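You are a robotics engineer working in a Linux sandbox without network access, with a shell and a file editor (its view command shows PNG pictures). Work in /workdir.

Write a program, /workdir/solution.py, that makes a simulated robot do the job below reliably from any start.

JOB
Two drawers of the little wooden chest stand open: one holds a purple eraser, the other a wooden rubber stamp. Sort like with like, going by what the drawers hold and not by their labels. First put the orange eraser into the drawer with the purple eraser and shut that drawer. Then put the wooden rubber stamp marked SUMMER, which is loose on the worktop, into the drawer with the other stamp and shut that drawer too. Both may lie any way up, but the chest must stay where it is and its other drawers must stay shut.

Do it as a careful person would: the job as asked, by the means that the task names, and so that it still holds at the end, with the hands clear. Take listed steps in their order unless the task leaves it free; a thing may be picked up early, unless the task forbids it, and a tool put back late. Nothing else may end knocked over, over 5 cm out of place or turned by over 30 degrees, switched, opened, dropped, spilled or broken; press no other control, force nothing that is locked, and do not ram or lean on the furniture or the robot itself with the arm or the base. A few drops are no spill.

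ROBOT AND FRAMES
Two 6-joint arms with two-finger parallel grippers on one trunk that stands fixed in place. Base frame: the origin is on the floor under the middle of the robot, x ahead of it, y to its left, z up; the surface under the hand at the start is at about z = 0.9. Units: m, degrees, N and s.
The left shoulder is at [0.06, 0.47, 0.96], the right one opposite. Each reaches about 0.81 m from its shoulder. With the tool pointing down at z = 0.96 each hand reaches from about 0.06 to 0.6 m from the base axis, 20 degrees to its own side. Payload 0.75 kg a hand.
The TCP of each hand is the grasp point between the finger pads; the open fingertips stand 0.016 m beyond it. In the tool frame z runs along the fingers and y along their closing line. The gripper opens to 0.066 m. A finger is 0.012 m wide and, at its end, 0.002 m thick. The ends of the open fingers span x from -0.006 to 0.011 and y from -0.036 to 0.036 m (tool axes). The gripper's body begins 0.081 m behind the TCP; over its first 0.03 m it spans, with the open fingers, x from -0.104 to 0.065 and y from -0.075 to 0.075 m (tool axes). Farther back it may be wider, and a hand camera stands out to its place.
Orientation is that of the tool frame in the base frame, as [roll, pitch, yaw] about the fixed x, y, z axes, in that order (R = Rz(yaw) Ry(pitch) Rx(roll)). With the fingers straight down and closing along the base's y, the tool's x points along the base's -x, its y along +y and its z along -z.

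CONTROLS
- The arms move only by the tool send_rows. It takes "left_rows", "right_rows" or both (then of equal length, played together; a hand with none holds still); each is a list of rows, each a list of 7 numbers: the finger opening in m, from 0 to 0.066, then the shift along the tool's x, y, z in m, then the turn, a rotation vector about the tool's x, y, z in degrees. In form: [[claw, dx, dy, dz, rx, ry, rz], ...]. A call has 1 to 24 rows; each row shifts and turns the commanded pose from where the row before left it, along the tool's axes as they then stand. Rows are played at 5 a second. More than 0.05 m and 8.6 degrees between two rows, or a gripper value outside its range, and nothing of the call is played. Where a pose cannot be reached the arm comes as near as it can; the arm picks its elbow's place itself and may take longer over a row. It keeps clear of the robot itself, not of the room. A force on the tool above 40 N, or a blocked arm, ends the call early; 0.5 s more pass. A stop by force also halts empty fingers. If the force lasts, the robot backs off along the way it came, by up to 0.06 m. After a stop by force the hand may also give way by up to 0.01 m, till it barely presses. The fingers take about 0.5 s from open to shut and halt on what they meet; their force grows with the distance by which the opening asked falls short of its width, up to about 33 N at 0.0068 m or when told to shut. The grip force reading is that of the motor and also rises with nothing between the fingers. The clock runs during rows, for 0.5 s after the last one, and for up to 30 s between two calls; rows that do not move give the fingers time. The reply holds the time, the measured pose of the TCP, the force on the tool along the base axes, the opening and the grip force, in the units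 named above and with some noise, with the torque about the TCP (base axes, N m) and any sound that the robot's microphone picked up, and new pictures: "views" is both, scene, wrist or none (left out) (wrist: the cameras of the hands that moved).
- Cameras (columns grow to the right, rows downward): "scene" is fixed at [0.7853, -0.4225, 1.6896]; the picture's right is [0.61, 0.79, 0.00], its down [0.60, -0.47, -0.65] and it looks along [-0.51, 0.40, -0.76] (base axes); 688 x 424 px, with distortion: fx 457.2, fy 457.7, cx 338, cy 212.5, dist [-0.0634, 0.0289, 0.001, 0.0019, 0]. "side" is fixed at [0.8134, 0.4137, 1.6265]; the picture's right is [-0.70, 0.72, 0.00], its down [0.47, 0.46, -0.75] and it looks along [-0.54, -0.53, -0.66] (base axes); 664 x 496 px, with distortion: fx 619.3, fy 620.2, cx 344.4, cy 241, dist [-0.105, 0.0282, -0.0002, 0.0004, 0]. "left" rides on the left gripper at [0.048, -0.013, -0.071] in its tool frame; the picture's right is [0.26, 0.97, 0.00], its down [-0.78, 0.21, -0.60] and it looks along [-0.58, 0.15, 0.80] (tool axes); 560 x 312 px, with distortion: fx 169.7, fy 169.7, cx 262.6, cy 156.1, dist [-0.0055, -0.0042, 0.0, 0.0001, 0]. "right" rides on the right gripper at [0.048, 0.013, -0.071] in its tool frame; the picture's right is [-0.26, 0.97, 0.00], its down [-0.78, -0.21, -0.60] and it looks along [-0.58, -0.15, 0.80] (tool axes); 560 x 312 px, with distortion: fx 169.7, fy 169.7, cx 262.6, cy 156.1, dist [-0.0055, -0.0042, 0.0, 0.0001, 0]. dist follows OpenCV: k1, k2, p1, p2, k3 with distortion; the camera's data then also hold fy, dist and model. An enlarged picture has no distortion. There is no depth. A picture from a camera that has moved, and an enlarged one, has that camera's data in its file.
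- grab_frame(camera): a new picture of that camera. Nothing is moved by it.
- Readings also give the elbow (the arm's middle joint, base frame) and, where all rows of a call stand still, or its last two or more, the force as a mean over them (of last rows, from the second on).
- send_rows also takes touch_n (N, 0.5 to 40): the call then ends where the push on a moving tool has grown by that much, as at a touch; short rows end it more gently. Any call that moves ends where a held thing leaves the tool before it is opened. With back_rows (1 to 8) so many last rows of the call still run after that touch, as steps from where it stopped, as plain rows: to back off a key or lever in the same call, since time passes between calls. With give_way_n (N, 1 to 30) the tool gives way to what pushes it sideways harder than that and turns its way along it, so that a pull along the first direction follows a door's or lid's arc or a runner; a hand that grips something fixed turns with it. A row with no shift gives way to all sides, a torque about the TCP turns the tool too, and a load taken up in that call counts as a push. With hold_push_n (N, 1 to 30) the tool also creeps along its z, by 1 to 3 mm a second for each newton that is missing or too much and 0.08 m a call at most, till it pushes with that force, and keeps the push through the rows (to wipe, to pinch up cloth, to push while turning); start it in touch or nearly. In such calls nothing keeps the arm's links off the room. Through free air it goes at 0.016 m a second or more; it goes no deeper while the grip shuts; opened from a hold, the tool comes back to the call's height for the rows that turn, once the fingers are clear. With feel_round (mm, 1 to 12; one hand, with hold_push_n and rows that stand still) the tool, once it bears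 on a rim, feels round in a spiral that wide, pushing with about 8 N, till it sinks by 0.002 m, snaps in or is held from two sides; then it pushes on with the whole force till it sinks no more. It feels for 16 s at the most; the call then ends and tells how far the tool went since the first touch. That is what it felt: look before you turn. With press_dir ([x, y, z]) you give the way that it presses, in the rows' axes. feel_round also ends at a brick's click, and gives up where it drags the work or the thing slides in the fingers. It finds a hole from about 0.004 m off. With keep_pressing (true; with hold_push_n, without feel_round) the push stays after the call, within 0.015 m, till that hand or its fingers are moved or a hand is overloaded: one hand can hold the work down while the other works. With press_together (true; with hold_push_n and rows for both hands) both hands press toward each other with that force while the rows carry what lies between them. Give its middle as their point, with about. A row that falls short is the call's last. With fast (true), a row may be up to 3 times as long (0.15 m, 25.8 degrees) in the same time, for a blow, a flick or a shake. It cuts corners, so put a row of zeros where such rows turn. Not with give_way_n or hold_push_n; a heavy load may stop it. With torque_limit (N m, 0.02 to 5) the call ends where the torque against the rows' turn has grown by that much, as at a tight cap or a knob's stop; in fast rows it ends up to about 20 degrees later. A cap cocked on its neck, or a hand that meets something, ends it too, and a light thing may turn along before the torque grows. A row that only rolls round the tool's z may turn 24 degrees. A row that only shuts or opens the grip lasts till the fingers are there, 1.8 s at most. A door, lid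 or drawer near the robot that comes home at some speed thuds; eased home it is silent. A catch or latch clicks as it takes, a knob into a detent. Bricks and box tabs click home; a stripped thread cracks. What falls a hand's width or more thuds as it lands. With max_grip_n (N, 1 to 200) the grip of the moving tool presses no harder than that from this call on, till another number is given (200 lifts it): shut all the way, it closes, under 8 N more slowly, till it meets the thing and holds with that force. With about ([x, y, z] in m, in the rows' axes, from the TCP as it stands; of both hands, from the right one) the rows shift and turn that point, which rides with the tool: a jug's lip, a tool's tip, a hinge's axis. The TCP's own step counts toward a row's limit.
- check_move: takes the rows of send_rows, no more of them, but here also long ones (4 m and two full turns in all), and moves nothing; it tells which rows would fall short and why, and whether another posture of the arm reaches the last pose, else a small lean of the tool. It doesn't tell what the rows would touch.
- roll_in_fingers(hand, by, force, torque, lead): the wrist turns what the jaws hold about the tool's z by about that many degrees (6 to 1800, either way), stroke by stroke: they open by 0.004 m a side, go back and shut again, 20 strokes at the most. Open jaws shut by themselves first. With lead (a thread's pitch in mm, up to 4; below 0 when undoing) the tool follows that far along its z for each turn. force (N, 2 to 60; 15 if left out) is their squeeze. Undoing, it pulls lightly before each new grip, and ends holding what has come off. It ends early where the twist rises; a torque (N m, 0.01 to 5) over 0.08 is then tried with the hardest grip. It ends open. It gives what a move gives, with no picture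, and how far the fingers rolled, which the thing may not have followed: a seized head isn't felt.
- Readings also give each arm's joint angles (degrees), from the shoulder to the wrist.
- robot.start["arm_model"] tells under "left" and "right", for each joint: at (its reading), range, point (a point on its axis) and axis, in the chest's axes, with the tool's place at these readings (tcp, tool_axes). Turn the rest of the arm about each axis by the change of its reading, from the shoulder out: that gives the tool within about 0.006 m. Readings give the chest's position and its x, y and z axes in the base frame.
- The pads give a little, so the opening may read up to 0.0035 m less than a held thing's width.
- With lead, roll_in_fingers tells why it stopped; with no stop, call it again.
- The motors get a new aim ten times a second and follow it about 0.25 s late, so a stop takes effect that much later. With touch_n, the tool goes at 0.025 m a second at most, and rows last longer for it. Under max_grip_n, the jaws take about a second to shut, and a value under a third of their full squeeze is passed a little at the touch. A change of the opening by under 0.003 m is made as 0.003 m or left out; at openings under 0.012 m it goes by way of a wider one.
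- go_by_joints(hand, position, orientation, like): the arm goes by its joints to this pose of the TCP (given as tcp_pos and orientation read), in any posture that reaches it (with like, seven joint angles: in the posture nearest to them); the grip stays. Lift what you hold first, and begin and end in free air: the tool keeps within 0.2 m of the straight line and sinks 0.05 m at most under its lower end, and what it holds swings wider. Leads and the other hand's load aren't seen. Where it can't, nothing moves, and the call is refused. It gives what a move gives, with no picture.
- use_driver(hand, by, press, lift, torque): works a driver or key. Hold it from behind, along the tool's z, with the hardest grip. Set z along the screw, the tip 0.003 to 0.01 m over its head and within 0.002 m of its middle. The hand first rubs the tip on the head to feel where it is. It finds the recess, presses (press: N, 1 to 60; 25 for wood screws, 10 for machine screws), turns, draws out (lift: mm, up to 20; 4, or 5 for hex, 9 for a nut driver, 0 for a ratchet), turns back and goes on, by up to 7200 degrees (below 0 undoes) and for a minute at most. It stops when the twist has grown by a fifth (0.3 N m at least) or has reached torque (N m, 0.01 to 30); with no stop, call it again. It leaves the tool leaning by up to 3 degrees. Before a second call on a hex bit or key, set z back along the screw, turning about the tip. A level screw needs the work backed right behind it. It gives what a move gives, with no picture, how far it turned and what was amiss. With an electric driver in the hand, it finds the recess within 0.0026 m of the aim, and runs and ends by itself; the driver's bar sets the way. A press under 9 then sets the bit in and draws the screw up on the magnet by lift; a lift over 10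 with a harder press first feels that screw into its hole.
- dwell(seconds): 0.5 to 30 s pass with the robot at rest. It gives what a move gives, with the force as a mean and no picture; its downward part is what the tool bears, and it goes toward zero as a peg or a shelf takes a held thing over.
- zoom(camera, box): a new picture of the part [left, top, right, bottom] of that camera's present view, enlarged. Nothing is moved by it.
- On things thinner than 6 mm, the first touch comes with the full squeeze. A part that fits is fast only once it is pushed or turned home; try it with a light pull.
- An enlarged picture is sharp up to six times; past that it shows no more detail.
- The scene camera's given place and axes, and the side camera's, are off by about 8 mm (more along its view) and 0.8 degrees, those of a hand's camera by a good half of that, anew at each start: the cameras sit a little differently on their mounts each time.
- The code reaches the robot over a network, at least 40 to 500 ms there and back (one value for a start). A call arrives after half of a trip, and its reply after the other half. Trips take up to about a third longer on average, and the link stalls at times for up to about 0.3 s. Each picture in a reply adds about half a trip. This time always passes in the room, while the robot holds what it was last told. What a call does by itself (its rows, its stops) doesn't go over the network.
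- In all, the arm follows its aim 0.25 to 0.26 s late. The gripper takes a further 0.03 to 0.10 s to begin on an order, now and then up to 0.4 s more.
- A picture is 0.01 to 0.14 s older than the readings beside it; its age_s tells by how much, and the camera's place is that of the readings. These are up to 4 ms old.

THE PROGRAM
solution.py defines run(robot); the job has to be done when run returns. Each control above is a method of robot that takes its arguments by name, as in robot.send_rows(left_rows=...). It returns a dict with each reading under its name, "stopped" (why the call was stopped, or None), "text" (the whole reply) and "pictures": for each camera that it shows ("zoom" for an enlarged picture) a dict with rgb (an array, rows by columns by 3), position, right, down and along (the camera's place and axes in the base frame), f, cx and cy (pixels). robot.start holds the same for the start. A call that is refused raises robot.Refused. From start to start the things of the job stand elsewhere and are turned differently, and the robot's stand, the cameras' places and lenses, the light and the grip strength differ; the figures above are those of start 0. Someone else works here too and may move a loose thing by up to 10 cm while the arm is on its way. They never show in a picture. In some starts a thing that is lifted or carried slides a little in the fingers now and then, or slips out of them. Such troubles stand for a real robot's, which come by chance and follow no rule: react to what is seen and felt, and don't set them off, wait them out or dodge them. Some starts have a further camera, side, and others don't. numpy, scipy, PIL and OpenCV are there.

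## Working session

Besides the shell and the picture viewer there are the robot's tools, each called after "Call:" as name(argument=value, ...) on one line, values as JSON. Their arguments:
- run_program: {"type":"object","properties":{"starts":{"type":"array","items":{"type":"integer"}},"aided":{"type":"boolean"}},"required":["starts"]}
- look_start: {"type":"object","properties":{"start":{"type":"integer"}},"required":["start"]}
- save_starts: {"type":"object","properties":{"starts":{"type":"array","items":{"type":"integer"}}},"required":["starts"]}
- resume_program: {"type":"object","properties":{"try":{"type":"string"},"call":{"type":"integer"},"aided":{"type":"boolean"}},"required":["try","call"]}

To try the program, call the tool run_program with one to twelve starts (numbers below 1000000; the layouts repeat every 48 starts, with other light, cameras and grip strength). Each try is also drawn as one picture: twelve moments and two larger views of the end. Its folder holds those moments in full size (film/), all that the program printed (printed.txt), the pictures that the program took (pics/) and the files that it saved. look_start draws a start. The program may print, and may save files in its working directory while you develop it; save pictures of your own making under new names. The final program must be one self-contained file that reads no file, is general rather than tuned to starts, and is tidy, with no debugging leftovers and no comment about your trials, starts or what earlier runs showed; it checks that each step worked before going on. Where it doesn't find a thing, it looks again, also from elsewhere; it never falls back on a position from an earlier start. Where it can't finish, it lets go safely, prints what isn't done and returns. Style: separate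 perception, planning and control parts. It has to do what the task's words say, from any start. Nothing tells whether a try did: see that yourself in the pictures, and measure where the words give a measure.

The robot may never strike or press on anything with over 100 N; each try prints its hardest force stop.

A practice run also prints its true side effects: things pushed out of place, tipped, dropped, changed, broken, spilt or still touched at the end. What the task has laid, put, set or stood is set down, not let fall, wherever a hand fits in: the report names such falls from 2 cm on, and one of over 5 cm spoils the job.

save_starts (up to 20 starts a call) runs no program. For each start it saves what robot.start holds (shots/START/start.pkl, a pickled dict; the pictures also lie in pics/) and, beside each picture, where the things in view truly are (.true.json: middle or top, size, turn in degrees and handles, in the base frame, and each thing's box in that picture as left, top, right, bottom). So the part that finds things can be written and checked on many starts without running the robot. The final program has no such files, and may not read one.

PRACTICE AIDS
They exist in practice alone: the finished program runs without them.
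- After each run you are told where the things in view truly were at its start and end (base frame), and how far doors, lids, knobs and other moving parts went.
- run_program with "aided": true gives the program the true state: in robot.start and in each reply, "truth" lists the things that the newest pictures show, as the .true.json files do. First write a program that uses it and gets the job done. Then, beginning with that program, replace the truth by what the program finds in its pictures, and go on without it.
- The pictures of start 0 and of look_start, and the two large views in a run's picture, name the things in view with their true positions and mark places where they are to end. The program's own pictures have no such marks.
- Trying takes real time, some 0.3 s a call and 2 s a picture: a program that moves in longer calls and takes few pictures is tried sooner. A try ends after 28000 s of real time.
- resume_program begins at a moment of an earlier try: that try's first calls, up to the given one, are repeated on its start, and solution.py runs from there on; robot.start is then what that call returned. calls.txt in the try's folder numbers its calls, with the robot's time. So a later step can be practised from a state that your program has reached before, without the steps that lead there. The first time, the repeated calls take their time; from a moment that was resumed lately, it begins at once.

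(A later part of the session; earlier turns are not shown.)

View /tmp/m.png

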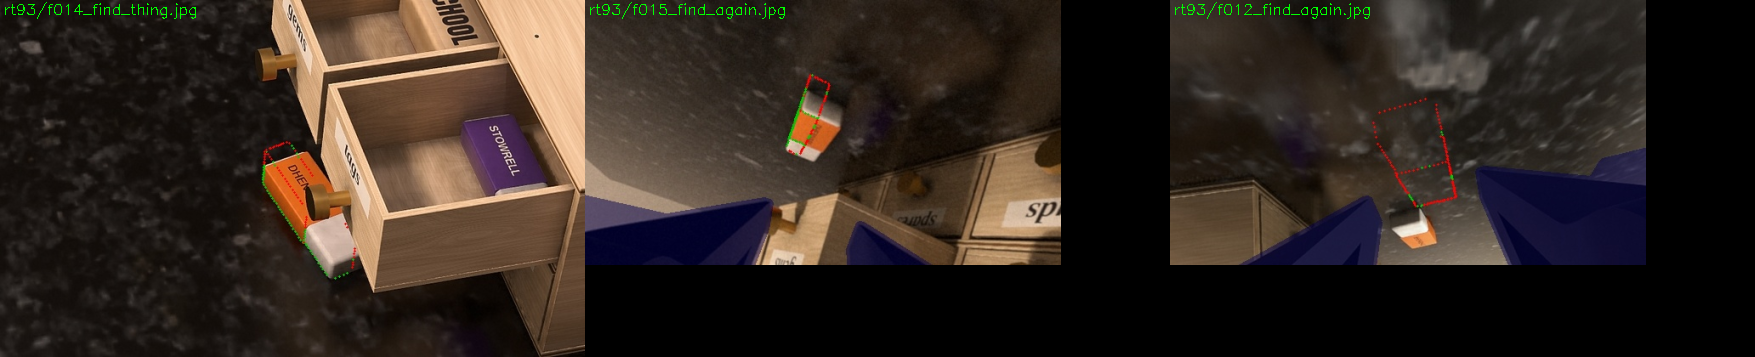

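```bash
cd /workdir && wc -l parts/*.py && cat parts/00* 2>/dev/null; cat parts/10_geometry.py parts/20_models.py
```

```text
  158 parts/10_geometry.py
  231 parts/20_models.py
   51 parts/25_kinematics.py
  277 parts/30_fit.py
  110 parts/35_cameras.py
  243 parts/40_search.py
  288 parts/50_planning.py
  125 parts/60_control.py
  485 parts/70_job.py
 1968 total
"""Sorts the eraser and the stamp into the chest's open drawers and shuts them.

Parts: geometry, models, perception, planning, control, the job.
Lengths are in m and poses are 4x4 matrices. Angles are in radians, except for those given to turn().
"""
import cv2
import numpy as np
from scipy.linalg import block_diag
from scipy.ndimage import map_coordinates
from scipy.spatial.transform import Rotation

MM = 1e-3
DEG = np.pi / 180
HANDS = ("left", "right")
TABLE_Z = 0.9
UP = np.array([0.0, 0.0, 1.0])


class Setback(Exception):
    """A step didn't work this time, and may be tried again."""


class Failure(Exception):
    """A step could not be done."""


# =============================================================================
# Geometry
# =============================================================================

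def unit(v):
    v = np.asarray(v, float)
    return v / np.maximum(np.linalg.norm(v, axis=-1, keepdims=True), 1e-12)


def exp_rotation(vector):
    vector = np.asarray(vector, float)
    return Rotation.from_rotvec(vector.reshape(-1, 3)).as_matrix().reshape(vector.shape + (3,))


def log_rotation(matrix):
    return Rotation.from_matrix(matrix).as_rotvec()


def pose(position=(0, 0, 0), rotation=np.eye(3)):
    """The pose, or stack of poses, with this position and rotation."""
    position, rotation = np.asarray(position, float), np.asarray(rotation, float)
    result = np.zeros(np.broadcast_shapes(position.shape[:-1], rotation.shape[:-2]) + (4, 4))
    result[..., :3, :3], result[..., :3, 3], result[..., 3, 3] = rotation, position, 1
    return result


def turn(axis, degrees):
    """The pose, or stack of poses, that turns about the axis "x", "y" or "z"."""
    angle = np.asarray(degrees, float)[..., None] * DEG
    return pose(rotation=exp_rotation(angle * np.eye(3)["xyz".index(axis)]))


def shift(x=0.0, y=0.0, z=0.0):
    return pose(np.stack(np.broadcast_arrays(x, y, z), -1))


def inverse(frame):
    return np.linalg.inv(frame)


def carry(frame, points):
    """Points given in a frame (or in each of a stack of frames), in the frame's parent."""
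    return np.asarray(points) @ np.swapaxes(frame[..., :3, :3], -1, -2) + frame[..., None, :3, 3]


def heading(frame):
    """The direction of the frame's x axis seen from above, in degrees."""
    return np.arctan2(frame[..., 1, 0], frame[..., 0, 0]) / DEG


def gap(a, b):
    """The distance and the angle between two poses."""
    return np.linalg.norm(a[:3, 3] - b[:3, 3]), np.linalg.norm(log_rotation(a[:3, :3].T @ b[:3, :3]))


def blend(a, b, share):
    """The pose that lies this share of the way from a to b."""
    rotation = a[:3, :3] @ exp_rotation(share * log_rotation(a[:3, :3].T @ b[:3, :3]))
    return pose(a[:3, 3] + share * (b[:3, 3] - a[:3, 3]), rotation)


def twist_between(a, b):
    """The twist (rotation vector, shift of the origin) that takes the pose a to a pose b near it."""
    rotation = log_rotation(b[:3, :3] @ a[:3, :3].T)
    return np.r_[rotation, b[:3, 3] - a[:3, 3] + np.cross(a[:3, 3], rotation)]


def twisted(frame, twist):
    """The pose that a small twist takes this one to."""
    position = frame[:3, 3] + twist[3:] + np.cross(twist[:3], frame[:3, 3])
    return pose(position, exp_rotation(twist[:3]) @ frame[:3, :3])


def twist_map(frame):
    """The matrix that gives twists in a frame as twists in its parent."""
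    rotation = frame[:3, :3]
    return np.block([[rotation, np.zeros((3, 3))], [np.cross(frame[:3, 3], rotation.T).T, rotation]])


def freedom(frame, turns, shifts):
    """Ways in which something may be off, as twists: the spreads about a frame's axes (degrees) and along them (mm)."""
    return twist_map(frame) * np.r_[np.multiply(turns, DEG), np.multiply(shifts, MM)]


def ramp(values, zero, one):
    return np.clip((values - zero) / (one - zero), 0, 1)


def shrunk(box, margin):
    """A box [low corner, high corner], or a stack of boxes, less a margin on every side."""
    return np.asarray(box) + np.array([[1], [-1]]) * margin


def box_corners(box):
    return np.stack(np.meshgrid(*np.transpose(box), indexing="ij"), -1).reshape(-1, 3)


def box_frame_points(box, step):
    """Points along the twelve edges of a box."""
    low, high = np.asarray(box, float)
    axes = [np.linspace(a, b, int((b - a) / step) + 2) for a, b in zip(low, high)]
    grid = np.stack(np.meshgrid(*axes), -1).reshape(-1, 3)
    return grid[((grid == low) | (grid == high)).sum(1) >= 2]


def box_grid(box, counts):
    """Points spread through a box."""
    axes = [np.linspace(a, b, count) for a, b, count in zip(*box, counts)]
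    return np.stack(np.meshgrid(*axes), -1).reshape(-1, 3)


def ray_depth(origin, rays, boxes):
    """How many of its lengths each ray goes before it enters one of the boxes."""
    if not len(boxes):
        return np.full(len(rays), np.inf)
    rays = np.where(np.abs(rays) < 1e-12, 1e-12, rays)
    crossings = (np.asarray(boxes)[None] - origin) / rays[:, None, None]
    enter, leave = crossings.min(2).max(-1), crossings.max(2).min(-1)
    return np.where((enter < leave) & (leave > 0), enter, np.inf).min(1)


def box_distance(points, boxes):
    """The distance of each point from the nearest box, below zero inside one."""
    points = np.asarray(points, np.float32)
    nearest = np.full(points.shape[:-1], np.inf, np.float32)
    for low, high in np.asarray(boxes, np.float32):
        x, y, z = (np.abs(points[..., k] - (low[k] + high[k]) / 2) - (high[k] - low[k]) / 2 for k in range(3))
        outside = np.sqrt(np.maximum(x, 0) ** 2 + np.maximum(y, 0) ** 2 + np.maximum(z, 0) ** 2)
        nearest = np.minimum(nearest, outside + np.minimum(np.maximum(np.maximum(x, y), z), 0))
    return nearest


# =============================================================================
# Models: the shapes of the chest, the things and the hand
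# =============================================================================

class Shape:
    """Solid boxes and the straight edges that show on them.

    An edge is (start, end, lit) or (start, end, lit, radius). lit points from the edge into the
    brighter face, and is zero where that isn't known. A rounded edge is given by its axis, with lit
    pointing into the body; it shows only in the outline.
    A mark is (quality, start, end, across): a border on a face, with more of a quality (see View) one step across it
    than one step back.
    """

    def __init__(self, boxes, edges, step, marks=()):
        self.boxes = np.array(boxes, float).reshape(-1, 2, 3)
        self.marks = [(quality, np.linspace(start, end, 16)[:, None] + np.outer([0.5, 1, 1.5, -0.5, -1, -1.5], across))
                      for quality, start, end, across in marks]
        rows = []
        for start, end, lit, *radius in edges:
            span = np.subtract(end, start)
            count = max(2, int(np.linalg.norm(span) / step))
            rows += [[*(start + span * (k + 0.5) / count), *unit(span), *unit(lit), sum(radius)] for k in range(count)]
        self.points, self.tangents, self.lit, self.radii = np.split(np.array(rows), [3, 6, 9], axis=1)

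    def seen_from(self, eye):
        """The edge points that show from this place, with their tangents and lit sides."""
        outward = unit(np.cross(self.tangents, self.points - eye))
        outward *= -np.sign((outward * self.lit).sum(1, keepdims=True))
        points = self.points + self.radii * outward
        lit = np.where(self.radii > 0, -outward, self.lit)
        keep = ray_depth(eye, points - eye, shrunk(self.boxes, 0.2 * MM)) > 1
        keep &= (lit * self.lit).sum(1) >= 0.7 * (self.radii[:, 0] > 0)
        return points[keep], self.tangents[keep], lit[keep]


def rounded_edges(box, radius):
    """The twelve edges of a box with rounded edges."""
    core = shrunk(box, radius)
    corners = box_corners(core)
    return [(a, b, np.sign(core.mean(0) - a) * (a == b), radius)
            for i, a in enumerate(corners) for b in corners[:i] if (a == b).sum() == 2]


def box_edges(box):
    """The twelve edges of a box whose top is its brightest face."""
    (x0, y0, z0), (x1, y1, z1) = box
    ring = [(x0, y0), (x1, y0), (x1, y1), (x0, y1)]
    edges = []
    for a, b in zip(ring, ring[1:] + ring[:1]):
        inward = unit([a[1] - b[1], b[0] - a[0], 0])
        edges += [((*a, z1), (*b, z1), inward), ((*a, z0), (*b, z0), UP), ((*a, z0), (*a, z1), (0, 0, 0))]
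    return edges


def rectangle_marks(quality, half_x, half_y, z, across):
    """The four borders of a level rectangle, given in mm, that has more of a quality inside."""
    ring = np.array([(-half_x, -half_y, z), (half_x, -half_y, z), (half_x, half_y, z), (-half_x, half_y, z)]) * MM
    return [(quality, 0.9 * a + 0.1 * b, 0.1 * a + 0.9 * b, across * MM * np.cross(UP, unit(b - a)))
            for a, b in zip(ring, np.roll(ring, -1, 0))]


class Chest:
    """The chest. Its frame lies mid-front at its foot, with x into it and z up."""

    BODY = np.array([[0, -120, 0], [110, 120, 104]]) * MM
    COLUMNS = np.array([-78.67, 0.0, 78.67]) * MM      # the drawers' middles along y
    HALF, WALL, TRAVEL, LENGTH = 36 * MM, 3 * MM, 75 * MM, 102 * MM
    BOTTOM, FLOOR, RIM, CEILING = 55 * MM, 58 * MM, 98 * MM, 100 * MM
    SHUT, KNOB_OPENING = 1.5 * MM, 34 * MM             # how far a shut drawer may stand out; the fingers round a knob
    LABEL_HALF, LABEL_Z = 22 * MM, np.array([82, 94]) * MM
    ROW_PITCH, KNOB_Z, KNOB_RADIUS, KNOB_LENGTH = 50 * MM, 70 * MM, 7 * MM, 17 * MM

    def __init__(self, frame, out):
        self.frame = frame
        self.out = list(out)                           # how far each top drawer stands out

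    def with_out(self, column, out):
        return Chest(self.frame, self.out[:column] + [out] + self.out[column + 1:])

    def corners(self, margin=0.0, column=None):
        """The corners of the whole chest, or of a top drawer when open, in the base frame."""
        box = np.array([(-self.TRAVEL, *self.BODY[0, 1:]), self.BODY[1]])
        if column is not None:
            box = self.with_out(column, self.TRAVEL).drawer_box(column)
        return carry(self.frame, box_corners(shrunk(box, -margin)))

    def drawer_box(self, column):
        """The part of a top drawer that stands out."""
        y = self.COLUMNS[column]
        return np.array([(-self.out[column], y - self.HALF, self.BOTTOM), (0, y + self.HALF, self.RIM)])

    def drawer_boards(self, column):
        y, front = self.COLUMNS[column], -self.out[column]
        back, inner = front + self.LENGTH, self.HALF - self.WALL
        return [((front, y - self.HALF, self.BOTTOM), (front + self.WALL, y + self.HALF, self.RIM)),
                ((front, y - self.HALF, self.BOTTOM), (back, y - inner, self.RIM)),
                ((front, y + inner, self.BOTTOM), (back, y + self.HALF, self.RIM)),
                ((front, y - self.HALF, self.BOTTOM), (back, y + self.HALF, self.FLOOR))]

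    def knob_box(self, column, top_row=True):
        y, r = self.COLUMNS[column], self.KNOB_RADIUS
        front, z = (-self.out[column], self.KNOB_Z) if top_row else (0, self.KNOB_Z - self.ROW_PITCH)
        return (front - self.KNOB_LENGTH, y - r, z - r), (front, y + r, z + r)

    def drawer_edges(self, column):
        y, front = self.COLUMNS[column], -self.out[column]
        if self.out[column] < 4 * MM:
            return self.front_edges(y, front, 0)
        w, i, behind, rim, low = self.HALF, self.HALF - self.WALL, front + self.WALL, self.RIM, self.BOTTOM
        edges = [((front, y - w, rim), (front, y + w, rim), (1, 0, 0)),
                 ((behind, y - i, rim), (behind, y + i, rim), (-1, 0, 0)),
                 ((front, y - w, low), (front, y + w, low), UP)]
        for s in (-1, 1):
            edges += [((front, y + s * w, rim), (0, y + s * w, rim), (0, -s, 0)),
                      ((behind, y + s * i, rim), (0, y + s * i, rim), (0, s, 0)),
                      ((front, y + s * w, low), (0, y + s * w, low), UP),
                      ((front, y + s * w, low), (front, y + s * w, rim), (0, 0, 0))]
        return edges

    def front_edges(self, y, x, drop):
        w, low, top = self.HALF, self.BOTTOM - drop, self.RIM - drop
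        return [((x, y - w, top), (x, y + w, top), -UP), ((x, y - w, low), (x, y + w, low), UP),
                ((x, y - w, low), (x, y - w, top), (0, 1, 0)), ((x, y + w, low), (x, y + w, top), (0, -1, 0))]

    def solids(self, hollow=False):
        """Its boxes. Hollow, its body is the top board alone."""
        boxes = [np.array([(*self.BODY[0, :2], self.CEILING), self.BODY[1]]) if hollow else self.BODY]
        for column in range(3):
            boxes += [self.knob_box(column), self.knob_box(column, top_row=False)]
            if self.out[column] > 1 * MM:
                boxes += self.drawer_boards(column)
        return boxes

    def shape(self):
        edges = box_edges(self.BODY)
        for column, y in enumerate(self.COLUMNS):
            edges += self.drawer_edges(column) + self.front_edges(y, 0, self.ROW_PITCH)
        return Shape(self.solids(), edges, 5 * MM)


class Thing:
    """A small block. Its frame lies in its middle, with x along its length."""

    ROUNDING = 2 * MM

    def __init__(self, name, half, shape, rolls, coloured, colour):
        self.name, self.half, self.shape = name, np.array(half) * MM, shape
        self.rests = [turn("x", roll) for roll in rolls]               # the ways in which it can lie
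        self.coloured, self.colour = np.array(coloured) * MM, colour   # the part that it is known by
        self.corners = box_corners(self.box())

    def box(self, margin=0.0):
        return shrunk([-self.half, self.half], -margin)

    def upright(self, frame):
        """The turn about its length that brings its z nearest to up, and its half sizes in that frame."""
        rolls = turn("x", np.arange(4) * 90)
        roll = rolls[np.argmax((frame @ rolls)[:, 2, 2])]
        return roll, np.abs(self.half @ roll[:3, :3])


def eraser_shape(colour):
    sleeve = np.array([[-29.8, -11.1, -6], [8.3, 11.1, 6]]) * MM
    rubber = np.array([[-31, -11, -5.9], [31, 11, 5.9]]) * MM
    bare = np.array([[7, -11, -5.9], [31, 11, 5.9]]) * MM
    edges = [(start, end, (0, 0, 0)) for start, end, _ in box_edges(sleeve)]
    edges += [edge for edge in rounded_edges(bare, 2 * MM) if max(edge[0][0], edge[1][0]) > 20 * MM]
    edges += [edge for edge in rounded_edges(rubber, 2 * MM) if max(edge[0][0], edge[1][0]) < 0]
    lip = np.array([(8.3, -11.1, -6), (8.3, 11.1, -6), (8.3, 11.1, 6), (8.3, -11.1, 6)]) * MM
    marks = [("tint", 0.8 * a + 0.2 * b, 0.2 * a + 0.8 * b, (-3 * MM, 0, 0)) for a, b in zip(lip, np.roll(lip, -1, 0))]
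    if colour == "purple":
        middle = sleeve.mean(0)
        marks = [(colour, a + middle, b + middle, across) for _, a, b, across in rectangle_marks(colour, 19, 11, 6, 2)]
    return Shape([sleeve, shrunk(rubber, 0.6 * MM)], edges, 1.7 * MM, marks)


def stamp_shape():
    wood = np.array([[-27, -14, -8.8], [27, 14, 13]]) * MM
    rubber = np.array([[-25, -12, -13], [25, 12, -8.8]]) * MM
    label = np.array([[-22.75, -9.9, 0], [22.75, 9.9, 13]]) * MM
    text = rectangle_marks("ink", 18.8, 5.5, 13, 1.7)
    edges = rounded_edges(wood, 2.5 * MM) + box_edges(label)[::6] + [(a, b, -across) for _, a, b, across in text[1::2]]
    sole = rectangle_marks("red", 25, 12, -13, 2.5)
    band = [("red", start, end, -1.8 * MM * UP) for _, start, end, _ in rectangle_marks("red", 25, 12, -8.8, 0)]
    return Shape([shrunk(wood, 0.75 * MM), rubber], edges, 1.7 * MM, text + sole + band)


SLEEVE, BLOCK = [[-29, -10, -5], [8, 10, 5]], [[-26, -13, -8], [26, 13, 12]]
ORANGE_ERASER = Thing("orange eraser", (31, 11, 6), eraser_shape("orange"), (0, 90), SLEEVE, "orange")
PURPLE_ERASER = Thing("purple eraser", (31, 11, 6), eraser_shape("purple"), (0,), SLEEVE, "purple")
LOOSE_STAMP = Thing("SUMMER stamp", (27, 14, 13), stamp_shape(), (0, 90, 180, 270), BLOCK, "wood")
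OTHER_STAMP = Thing("other stamp", (27, 14, 13), stamp_shape(), (0,), BLOCK, "wood")


class Gripper:
    """The hand's shape in the tool frame."""

    OPEN, TIP = 0.066, np.array([3.3, 0, 16]) * MM
    BODY = np.array([[[-35, -76, -112], [28, 76, -81]], [[-104, -25, -145], [-60, 25, -95]],
                     [[-121, -25, -145], [-104, 25, -112]], [[33, -26, -92], [65, 26, -65]],
                     [[-30, -30, -215], [30, 30, -112]]]) * MM

    @staticmethod
    def section(opening, side, back):
        """The corners of a finger's cross-section this many mm from its tip: inner then outer, for low then high x."""
        x = (-1.6 - 0.362 * min(back, 70), 8.2 + 0.196 * back if back < 56 else 31)
        y = (0.099 * back, 1.7 + min(0.449 * back, 28))
        return np.array([(a * MM, side * (opening / 2 + b * MM), Gripper.TIP[2] - back * MM) for a in x for b in y])

    @staticmethod
    def hulls(opening):
        return [np.concatenate([Gripper.section(opening, side, back) for back in part])
                for side in (-1, 1) for part in ((0, 55), (55, 62, 85))]

    @staticmethod
    def finger_points(opening):
        backs = [*range(0, 48, 4), 50, 56, 64, 74, 86]
        return np.concatenate([Gripper.section(opening, side, back) for side in (-1, 1) for back in backs])

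    @staticmethod
    def outline(opening):
        """The fingers' edges as the hand's own camera sees them against something bright."""
        edges = []
        for side in (-1, 1):
            tip, near, far = (Gripper.section(opening, side, back) for back in (0, 40, 50))
            edges += [(tip[3], near[3], (0, side, 0)), (tip[0], far[0], (-1, 0, 0)),
                      (tip[0], tip[2], (0, -side, 0)), (tip[2], tip[3], (1, 0, 0))]
        return Shape([], edges, 1 * MM)
```

```bash
cd /workdir && cat parts/30_fit.py parts/35_cameras.py
```

```text
# =============================================================================
# Perception: fitting a shape's edges to a picture
# =============================================================================

class View:
    """An undistorted picture and the pose that its camera is believed to have."""

    BINS = 24                                          # directions of an edge, from dark to bright

    def __init__(self, picture, frame=None):
        self.rgb = np.asarray(picture["rgb"], np.float32)
        self.smooth = cv2.GaussianBlur(self.rgb, (0, 0), 0.6)
        self.f, self.centre = picture["f"], np.array([picture["cx"], picture["cy"]]) - 0.5
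        self.size = np.array(self.rgb.shape[1::-1])
        self.frame = camera_frame(picture) if frame is None else frame
        self.blocked = np.zeros(self.rgb.shape[:2], np.uint8)
        light = 16 * np.sqrt(self.rgb.mean(2))
        warmth = np.clip(128 + 1.2 * (self.rgb[..., 0] - self.rgb[..., 2]) - 100, 0, 255)
        self.channels = cv2.GaussianBlur(np.dstack([light, warmth]), (0, 0), 0.7)
        self._lines, self._qualities = None, {}

    def pixels(self, points):
        """Where points given in the camera's frame show."""
        return self.centre + self.f * points[..., :2] / np.maximum(points[..., 2:], 1e-3)

    def project(self, points):
        return self.pixels(carry(inverse(self.frame), points))

    def rays(self, pixels):
        """The lines of sight through pixels, in the camera's frame."""
        flat = (np.asarray(pixels, float) - self.centre) / self.f
        return np.concatenate([flat, np.ones_like(flat[..., :1])], -1)

    def on_level(self, pixels, z):
        """Where the lines of sight through pixels meet the height z."""
        rays = self.rays(pixels) @ self.frame[:3, :3].T
        return self.frame[:3, 3] + rays * (z - self.frame[2, 3]) / np.minimum(rays[..., 2:], -1e-6)

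    def index(self, pixels):
        whole = np.clip(np.rint(pixels), 0, self.size - 1).astype(int)
        return whole[..., 1], whole[..., 0]

    def free(self, pixels, border=3):
        inside = np.all((pixels >= border) & (pixels < self.size - border), -1)
        return inside & (self.blocked[self.index(pixels)] == 0)

    def outline(self, points):
        """The convex outline of points given in the camera's frame."""
        pixels = np.clip(self.pixels(np.c_[points[:, :2], np.maximum(points[:, 2], 5 * MM)]), -2e4, 2e4)
        return cv2.convexHull(np.rint(pixels).astype(np.int32))

    def block(self, points, margin):
        """Leaves out what lies behind the hull of these points (camera's frame), and a margin round it."""
        hull = self.outline(points)
        cv2.fillConvexPoly(self.blocked, hull, 1)
        cv2.polylines(self.blocked, [hull], True, 1, max(1, int(2 * margin * self.f)))

    def behind(self, frame, boxes):
        """A test of points in the camera's frame: whether these boxes, given in a frame, hide them."""
        local = inverse(frame) @ self.frame
        return lambda points: ray_depth(local[:3, 3], carry(local, points) - local[:3, 3], boxes) < 1

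    def between_pixels(self, picture, pixels):
        """A one-channel picture's values at these places."""
        return map_coordinates(picture, [pixels[..., 1], pixels[..., 0]], order=1, mode="nearest")

    def warmth(self):
        red, _, blue = np.moveaxis(self.smooth, 2, 0)
        return (red - blue) / (red + blue + 10)

    def likeness(self, colour):
        """How much each pixel looks like "wood", "red", "orange" or "purple", from 0 to 1."""
        red, green, blue = np.moveaxis(self.smooth, 2, 0)
        warmth, hue = self.warmth(), (green - blue) / np.maximum(red - blue, 1)
        if colour == "wood":
            return (ramp(warmth, 0.04, 0.1) * ramp(warmth, 0.55, 0.42) * ramp(red, 60, 100)
                    * ramp(hue, 0.25, 0.4) * ramp(hue, 1.3, 1.1))
        if colour == "red":
            return ramp((red - green) / (red + green + 10), 0.1, 0.22) * ramp(hue, 0.4, 0.25) * ramp(hue, -0.6, -0.3)
        if colour == "orange":
            glare = ramp(red, 235, 253)
            return (ramp(warmth + 0.18 * glare, 0.26, 0.4) * ramp(red, 70, 110)
                    * ramp(hue, 0.1, 0.2) * ramp(hue - 0.1 * glare, 0.68, 0.55))
        return (ramp((blue - green) / (blue + green + 10), 0.06, 0.16) * ramp(blue, 15, 30)
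                * ramp((red - green) / (red + green + 10), 0, 0.08) * ramp(warmth, 0.3, 0.2))

    def quality(self, name):
        """A measure for each pixel that rises by one or more from plain wood or rubber to "ink", "tint" or a colour."""
        if name not in self._qualities:
            if name == "ink":
                self._qualities[name] = -np.log(self.smooth.sum(2) + 15) / 0.3
            elif name == "tint":
                self._qualities[name] = np.ptp(self.smooth, axis=2) / (self.smooth.max(2) + 10) / 0.15
            else:
                self._qualities[name] = 1.8 * self.likeness(name)
        return self._qualities[name]

    def lines(self):
        """The straight edges, as (normal, offset); and by direction and pixel the nearest one and its distance."""
        if self._lines is None:
            detector = cv2.createLineSegmentDetector()
            found = [detector.detect(np.clip(c, 0, 255).astype(np.uint8))[0] for c in np.moveaxis(self.channels, 2, 0)]
            ends = np.concatenate([np.zeros((0, 2, 2))] + [s.reshape(-1, 2, 2) for s in found if s is not None])
            ends = ends[np.linalg.norm(ends[:, 1] - ends[:, 0], axis=1) > 9]
            along = unit(ends[:, 1] - ends[:, 0])
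            normals = np.c_[along[:, 1], -along[:, 0]]
            angles = np.arctan2(normals[:, 1], normals[:, 0])
            nearest = np.zeros((self.BINS,) + self.blocked.shape, np.int16)
            distance = np.full(nearest.shape, 1e3, np.float32)
            for k in range(self.BINS):
                drawn = np.zeros(self.blocked.shape, np.int32)
                for i in np.flatnonzero(np.cos(angles - 2 * np.pi * k / self.BINS) > np.cos(15 * DEG)):
                    cv2.line(drawn, *(tuple(int(round(v)) for v in end) for end in ends[i]), int(i) + 1)
                drawn[self.blocked > 0] = 0
                if drawn.any():
                    distance[k], labels = cv2.distanceTransformWithLabels(
                        (drawn == 0).astype(np.uint8), cv2.DIST_L2, 5, labelType=cv2.DIST_LABEL_PIXEL)
                    nearest[k] = drawn[drawn > 0][labels - 1]
            lines = np.r_[[[1.0, 0, 0]], np.c_[normals, (normals * ends[:, 0]).sum(1)]]
            self._lines = lines, nearest, distance
        return self._lines


def camera_frame(picture):
    axes = np.column_stack([picture["right"], picture["down"], picture["along"]])
    return pose(picture["position"], Rotation.from_matrix(axes).as_matrix())


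class Fit:
    """A shape's pose in a camera's frame, and how well the picture bears it out."""

    def __init__(self, frame, share=0.0, count=0, marks=0.0, spread=np.eye(6), surprise=np.inf):
        self.frame, self.spread = frame, spread
        self.share, self.count = share, count          # of the edge points in view, those that were found
        self.marks = marks                             # near 1 if the marks show, 0.5 if hidden, near 0 if missing
        self.surprise = surprise                       # how far it lies from the guess, in spreads
        self.merit = share * np.sqrt(count) * (0.5 + marks)


class Fitter:
    """Finds a shape's pose in the camera's frame near a guess, within the given freedom.

    hidden tells which points something else hides. On a dark ground, the shape is the bright side of its outline.
    """

    def __init__(self, view, shape, guess, ways, hidden=None, dark_ground=True):
        self.view, self.shape, self.guess, self.hidden, self.dark_ground = view, shape, guess, hidden, dark_ground
        self.pivot = guess[:3, 3]
        ways = np.r_[ways[:3], ways[3:] + np.cross(ways[:3].T, self.pivot).T]
        self.ways = np.linalg.cholesky(ways @ ways.T + 1e-12 * np.eye(6))

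    def frames(self, x):
        twist = x @ self.ways.T
        return pose(self.pivot + twist[..., 3:], exp_rotation(twist[..., :3]) @ self.guess[:3, :3])

    def samples(self, frame):
        """The edge points in view, their normals in the picture (toward the bright side), and if that side is known."""
        view, shape = self.view, self.shape
        eye = inverse(frame)[:3, 3]
        points, tangents, lit = shape.seen_from(eye)
        seen = carry(frame, points)
        pixels = view.pixels(seen)
        keep = (seen[:, 2] > 0.02) & view.free(pixels)
        if self.hidden is not None:
            keep &= ~self.hidden(seen)
        points, pixels = points[keep], pixels[keep]
        along = unit(view.pixels(carry(frame, points + MM * tangents[keep])) - pixels)
        normals = np.c_[-along[:, 1], along[:, 0]]
        side = ((view.pixels(carry(frame, points + MM * lit[keep])) - pixels) * normals).sum(1)
        known = np.abs(side) > 1e-3
        solid = [np.isfinite(ray_depth(eye, view.rays(pixels + s * normals) @ frame[:3, :3], shape.boxes))
                 for s in (1.5, -1.5)]
        rim = solid[0] != solid[1]
        side = np.where(rim, np.where(solid[0], 1, -1), np.where(side < 0, -1, 1))
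        return points, normals * side[:, None], np.where(rim, self.dark_ground, known)

    def marks(self, frames):
        """How well the shape's marks show in each of these poses. What is hidden in the first one is left out."""
        view, eye = self.view, inverse(frames[0])[:3, 3]
        total, weight = np.full(len(frames), 0.15), 0.3
        for quality, points in self.shape.marks:
            seen = carry(frames, points.reshape(-1, 3))
            pixels = view.pixels(seen).reshape(len(frames), -1, 6, 2)
            shown = view.free(pixels[0]).all(1) & (np.linalg.norm(pixels[0, :, 1] - pixels[0, :, 4], axis=1) > 2)
            shown &= ray_depth(eye, points[:, 1] - eye, shrunk(self.shape.boxes, 0.2 * MM)) > 1
            if self.hidden is not None and shown.any():
                shown &= ~self.hidden(seen[0, 2::6]) & ~self.hidden(seen[0, 5::6])
            if shown.any():
                values = view.between_pixels(view.quality(quality), pixels[:, shown]).mean(1)
                total += shown.mean() * np.clip((values[:, :3] - values[:, 3:]).mean(1), -1, 1)
                weight += shown.mean()
        return total / weight

    def step(self, x, seen, normals, errors, weights):
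        """One Gauss-Newton step for each start x; also gives the information matrix."""
        flat = np.concatenate([normals, -(normals * seen[..., :2]).sum(-1, keepdims=True) / seen[..., 2:]], -1)
        by_point = self.view.f * flat / seen[..., 2:]
        lever = seen - self.frames(x)[..., None, :3, 3]
        slope = np.concatenate([np.cross(lever, by_point), by_point], -1) @ self.ways
        weighted = np.swapaxes(slope * weights[..., None], -1, -2)
        information = weighted @ slope + np.eye(6)
        return x - np.linalg.solve(information, weighted @ errors[..., None] + x[..., None])[..., 0], information

    def search(self, starts, keep=4):
        """Pulls many random starts onto the picture's straight edges; gives the best distinct results."""
        view = self.view
        points, normals, known = self.samples(self.guess)
        if len(points) < 8:
            return []
        rng = np.random.default_rng(0)
        chosen = rng.permutation(len(points))[:160]
        points, normals, known = points[chosen], normals[chosen], known[chosen]
        bins = np.rint(np.arctan2(normals[:, 1], normals[:, 0]) / (2 * np.pi) * view.BINS).astype(int) % view.BINS
        other = np.where(known, bins, (bins + view.BINS // 2) % view.BINS)
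        lines, nearest, distance = view.lines()
        x = rng.normal(size=(starts, 6)) * np.linspace(0, 1.5, starts)[:, None]
        for reach in (12, 9, 7, 5, 4, 3, 2.5, 2, 1.5, 1.5):
            seen = carry(self.frames(x), points)
            seen[..., 2] = np.maximum(seen[..., 2], 0.01)
            pixels = view.pixels(seen)
            row, column = view.index(pixels)
            best = np.where(distance[bins, row, column] <= distance[other, row, column], bins, other)
            line = lines[nearest[best, row, column]]
            errors = (line[..., :2] * pixels).sum(-1) - line[..., 2]
            misses = np.maximum(np.abs(errors), distance[best, row, column] - 1)
            weights = view.free(pixels) / (1 + (misses / reach) ** 2) ** 2
            x = self.step(x, seen, line[..., :2], errors, weights / reach ** 2 * 2)[0]
        results = []
        for k in np.argsort(0.002 * (x ** 2).sum(1) - weights.mean(1) - 0.4 * self.marks(self.frames(x))):
            if all(np.abs(pixels[k] - pixels[j]).mean() > 1.0 for j in results):
                results.append(k)
                if len(results) == keep:
                    break
        return x[results]

    def edges_near(self, pixels, normals, known, reach):
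        """For each point, how far along its normal the picture's edge lies, and whether there is one."""
        offsets = np.arange(-reach - 1, reach + 1.01, 0.5)
        along = np.c_[-normals[:, 1], normals[:, 0]]
        profile = 0
        for aside in (-2, -1, 0, 1, 2):
            at = ((pixels + aside * along)[:, None] + offsets[:, None] * normals[:, None]).astype(np.float32)
            profile = profile + cv2.remap(self.view.channels, at[..., 0], at[..., 1], cv2.INTER_LINEAR) / 5
        rise = profile[:, 2:] - profile[:, :-2]
        rise = np.where(known[:, None, None], rise, np.abs(rise)).max(-1)
        before, middle, after = rise[:, :-2], rise[:, 1:-1], rise[:, 2:]
        peaks = np.where((middle >= before) & (middle > after), middle, 0)
        k = (peaks / (1 + (offsets[2:-2] / reach) ** 2)).argmax(1)
        a, b, c = (np.take_along_axis(v, k[:, None], 1)[:, 0] for v in (before, middle, after))
        strong = np.take_along_axis(peaks, k[:, None], 1)[:, 0] > 3.0
        return offsets[2:-2][k] + 0.25 * (a - c) / np.minimum(a - 2 * b + c, -1e-6) * strong, strong

    def refine(self, x, reaches=(3, 2.5, 2, 2)):
        """Fits the edges to a fraction of a pixel, starting from x."""
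        for reach in reaches:
            frame = self.frames(x)
            points, normals, known = self.samples(frame)
            if len(points) < 8:
                return Fit(frame)
            pixels = self.view.pixels(carry(frame, points))
            offsets, strong = self.edges_near(pixels, normals, known, reach)
            goals = (pixels * normals).sum(1) + offsets
            for _ in range(3):
                seen = carry(self.frames(x), points)
                errors = (self.view.pixels(seen) * normals).sum(1) - goals
                weights = strong / (1 + (errors / (0.4 * reach)) ** 2) ** 2
                x, information = self.step(x, seen, normals, errors, weights)
        frame = self.frames(x)
        ways = np.r_[self.ways[:3], self.ways[3:] - np.cross(self.ways[:3].T, frame[:3, 3]).T]
        spread = ways @ np.linalg.inv(information) @ ways.T
        return Fit(frame, weights.mean(), weights.sum(), self.marks(frame[None])[0], spread, np.linalg.norm(x))

    def best(self, starts=200):
        fits = [self.refine(x) for x in [np.zeros(6), *self.search(starts)]]
        return max(fits, key=lambda fit: fit.share + 0.4 * fit.marks - 0.002 * fit.surprise ** 2)


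# =============================================================================
# Perception: cameras that learn where they truly are
# =============================================================================

class Camera:
    """A camera with a believed pose (frame), the covariance of its error (spread) and that error's twists."""

    def __init__(self, robot, name):
        self.robot, self.name, self.lens = robot, name, robot.start["pictures"][name]

    def zoom(self, box):
        return self.robot.zoom(camera=self.name, box=[int(round(v)) for v in box])["pictures"]["zoom"]

    def look(self, points=None):
        """A new picture: the whole view, or the part that shows these points."""
        size = np.array(self.lens["rgb"].shape[1::-1])
        centre = half = size / 2
        if points is not None:
            seen = carry(inverse(self.frame), points)
            pixels = [self.lens["cx"], self.lens["cy"]] + self.lens["f"] * seen[:, :2] / np.maximum(seen[:, 2:], 0.02)
            low, high = np.clip([pixels.min(0), pixels.max(0)], 0, size)
            half = size / 2 * np.clip(((high - low) / size).max(), 1 / 6, 1)
            centre = np.clip((low + high) / 2, half, size - half)
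        return View(self.zoom([*(centre - half), *(centre + half)]), self.frame)

    def fitter(self, view, shape, frame, loose, doubt=1, **options):
        """A fitter for a shape near this pose, which may be off in the loose ways (see freedom).

        The camera may be off too, by its spread times the doubt.
        """
        ways = np.c_[doubt * self.twists() @ np.linalg.cholesky(self.spread), freedom(pose(frame[:3, 3]), *loose)]
        into_view = inverse(self.frame)
        return Fitter(view, shape, into_view @ frame, twist_map(into_view) @ ways, **options)

    def learn(self, view, fit, frame, loose):
        """Shares out what a fit shows between the camera's error and the shape's pose; gives that pose."""
        count = len(self.spread)
        prior, total = block_diag(self.spread, np.eye(6)), np.zeros(count + 6)
        for _ in range(4):
            slope = np.c_[-self.twists(), freedom(pose(frame[:3, 3]), *loose)]
            gain = prior @ slope.T @ np.linalg.inv(slope @ prior @ slope.T)
            change = gain @ (twist_between(frame, self.frame @ fit.frame) + slope @ total) - total
            self.adjust(change[:count])
            frame, total = twisted(frame, slope[:, count:] @ change[count:]), total + change
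        left = gain @ twist_map(self.frame)
        self.spread = (prior - gain @ slope @ prior + left @ fit.spread @ left.T)[:count, :count] + self.DRIFT
        view.frame = self.frame
        return frame


class FixedCamera(Camera):
    DRIFT = np.diag([0.05 * DEG] * 3 + [0.5 * MM] * 3) ** 2

    def __init__(self, robot, name):
        super().__init__(robot, name)
        self.frame = camera_frame(self.lens)
        self.spread = np.diag([0.8 * DEG] * 3 + [8 * MM, 8 * MM, 14 * MM]) ** 2

    def twists(self):
        return twist_map(self.frame)

    def adjust(self, change):
        self.frame = twisted(self.frame, self.twists() @ change)


class HandCamera(Camera):
    """Its error is that of the arm's readings, which changes with the posture."""

    DRIFT = np.diag([0.15 * DEG] * 6 + [0.4 * MM] * 3) ** 2
    FLEX = np.diag([0.6, 1, 1.2, 1.2, 1.5, 1.5, 0, 0, 0]) ** 2 * DEG ** 2      # for each radian of travel

    def __init__(self, robot, arm):
        super().__init__(robot, arm.hand)
        self.arm, self.last_joints = arm, arm.joints
        self.mount = inverse(arm.tool) @ camera_frame(self.lens)
        self.spread = np.diag([1.2 * DEG] + [2.2 * DEG] * 5 + [6 * MM, 6 * MM, 2 * MM]) ** 2

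    @property
    def frame(self):
        return self.arm.tool @ self.mount

    def twists(self):
        return self.arm.kinematics.twists(self.arm.joints)

    def adjust(self, change):
        self.arm.kinematics.error += change

    def look(self, points=None):
        self.spread = self.spread + self.FLEX * min(np.linalg.norm(self.arm.joints - self.last_joints), 1.5) ** 2
        self.last_joints = self.arm.joints
        view = super().look(points)
        for hull in Gripper.hulls(self.arm.width):
            view.block(carry(inverse(self.mount), hull), 0.012)
        return view

    def find_mount(self):
        """Finds its place on the hand from the outline of the open fingers; tells whether that worked."""
        width, height = self.lens["rgb"].shape[1::-1]
        left, top = self.lens["cx"] - width / 4, self.lens["cy"] - height * 0.28
        picture = self.zoom([left, top, left + width / 2, top + height / 2])
        light = picture["rgb"].mean(2, keepdims=True)
        stencil = np.clip(100 + 10 * (light - 0.42 * np.percentile(light, 70)), 30, 200).repeat(3, 2)
        shape, ways = Gripper.outline(self.arm.width), freedom(np.eye(4), [0.7] * 3, [7] * 3)
        rough = Fitter(View(dict(picture, rgb=stencil)), shape, inverse(self.mount), ways).best(400)
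        fit = Fitter(View(picture), shape, rough.frame, ways).refine(np.zeros(6))
        if fit.share > 0.7:
            self.mount = inverse(fit.frame)
        return fit.share > 0.7
```

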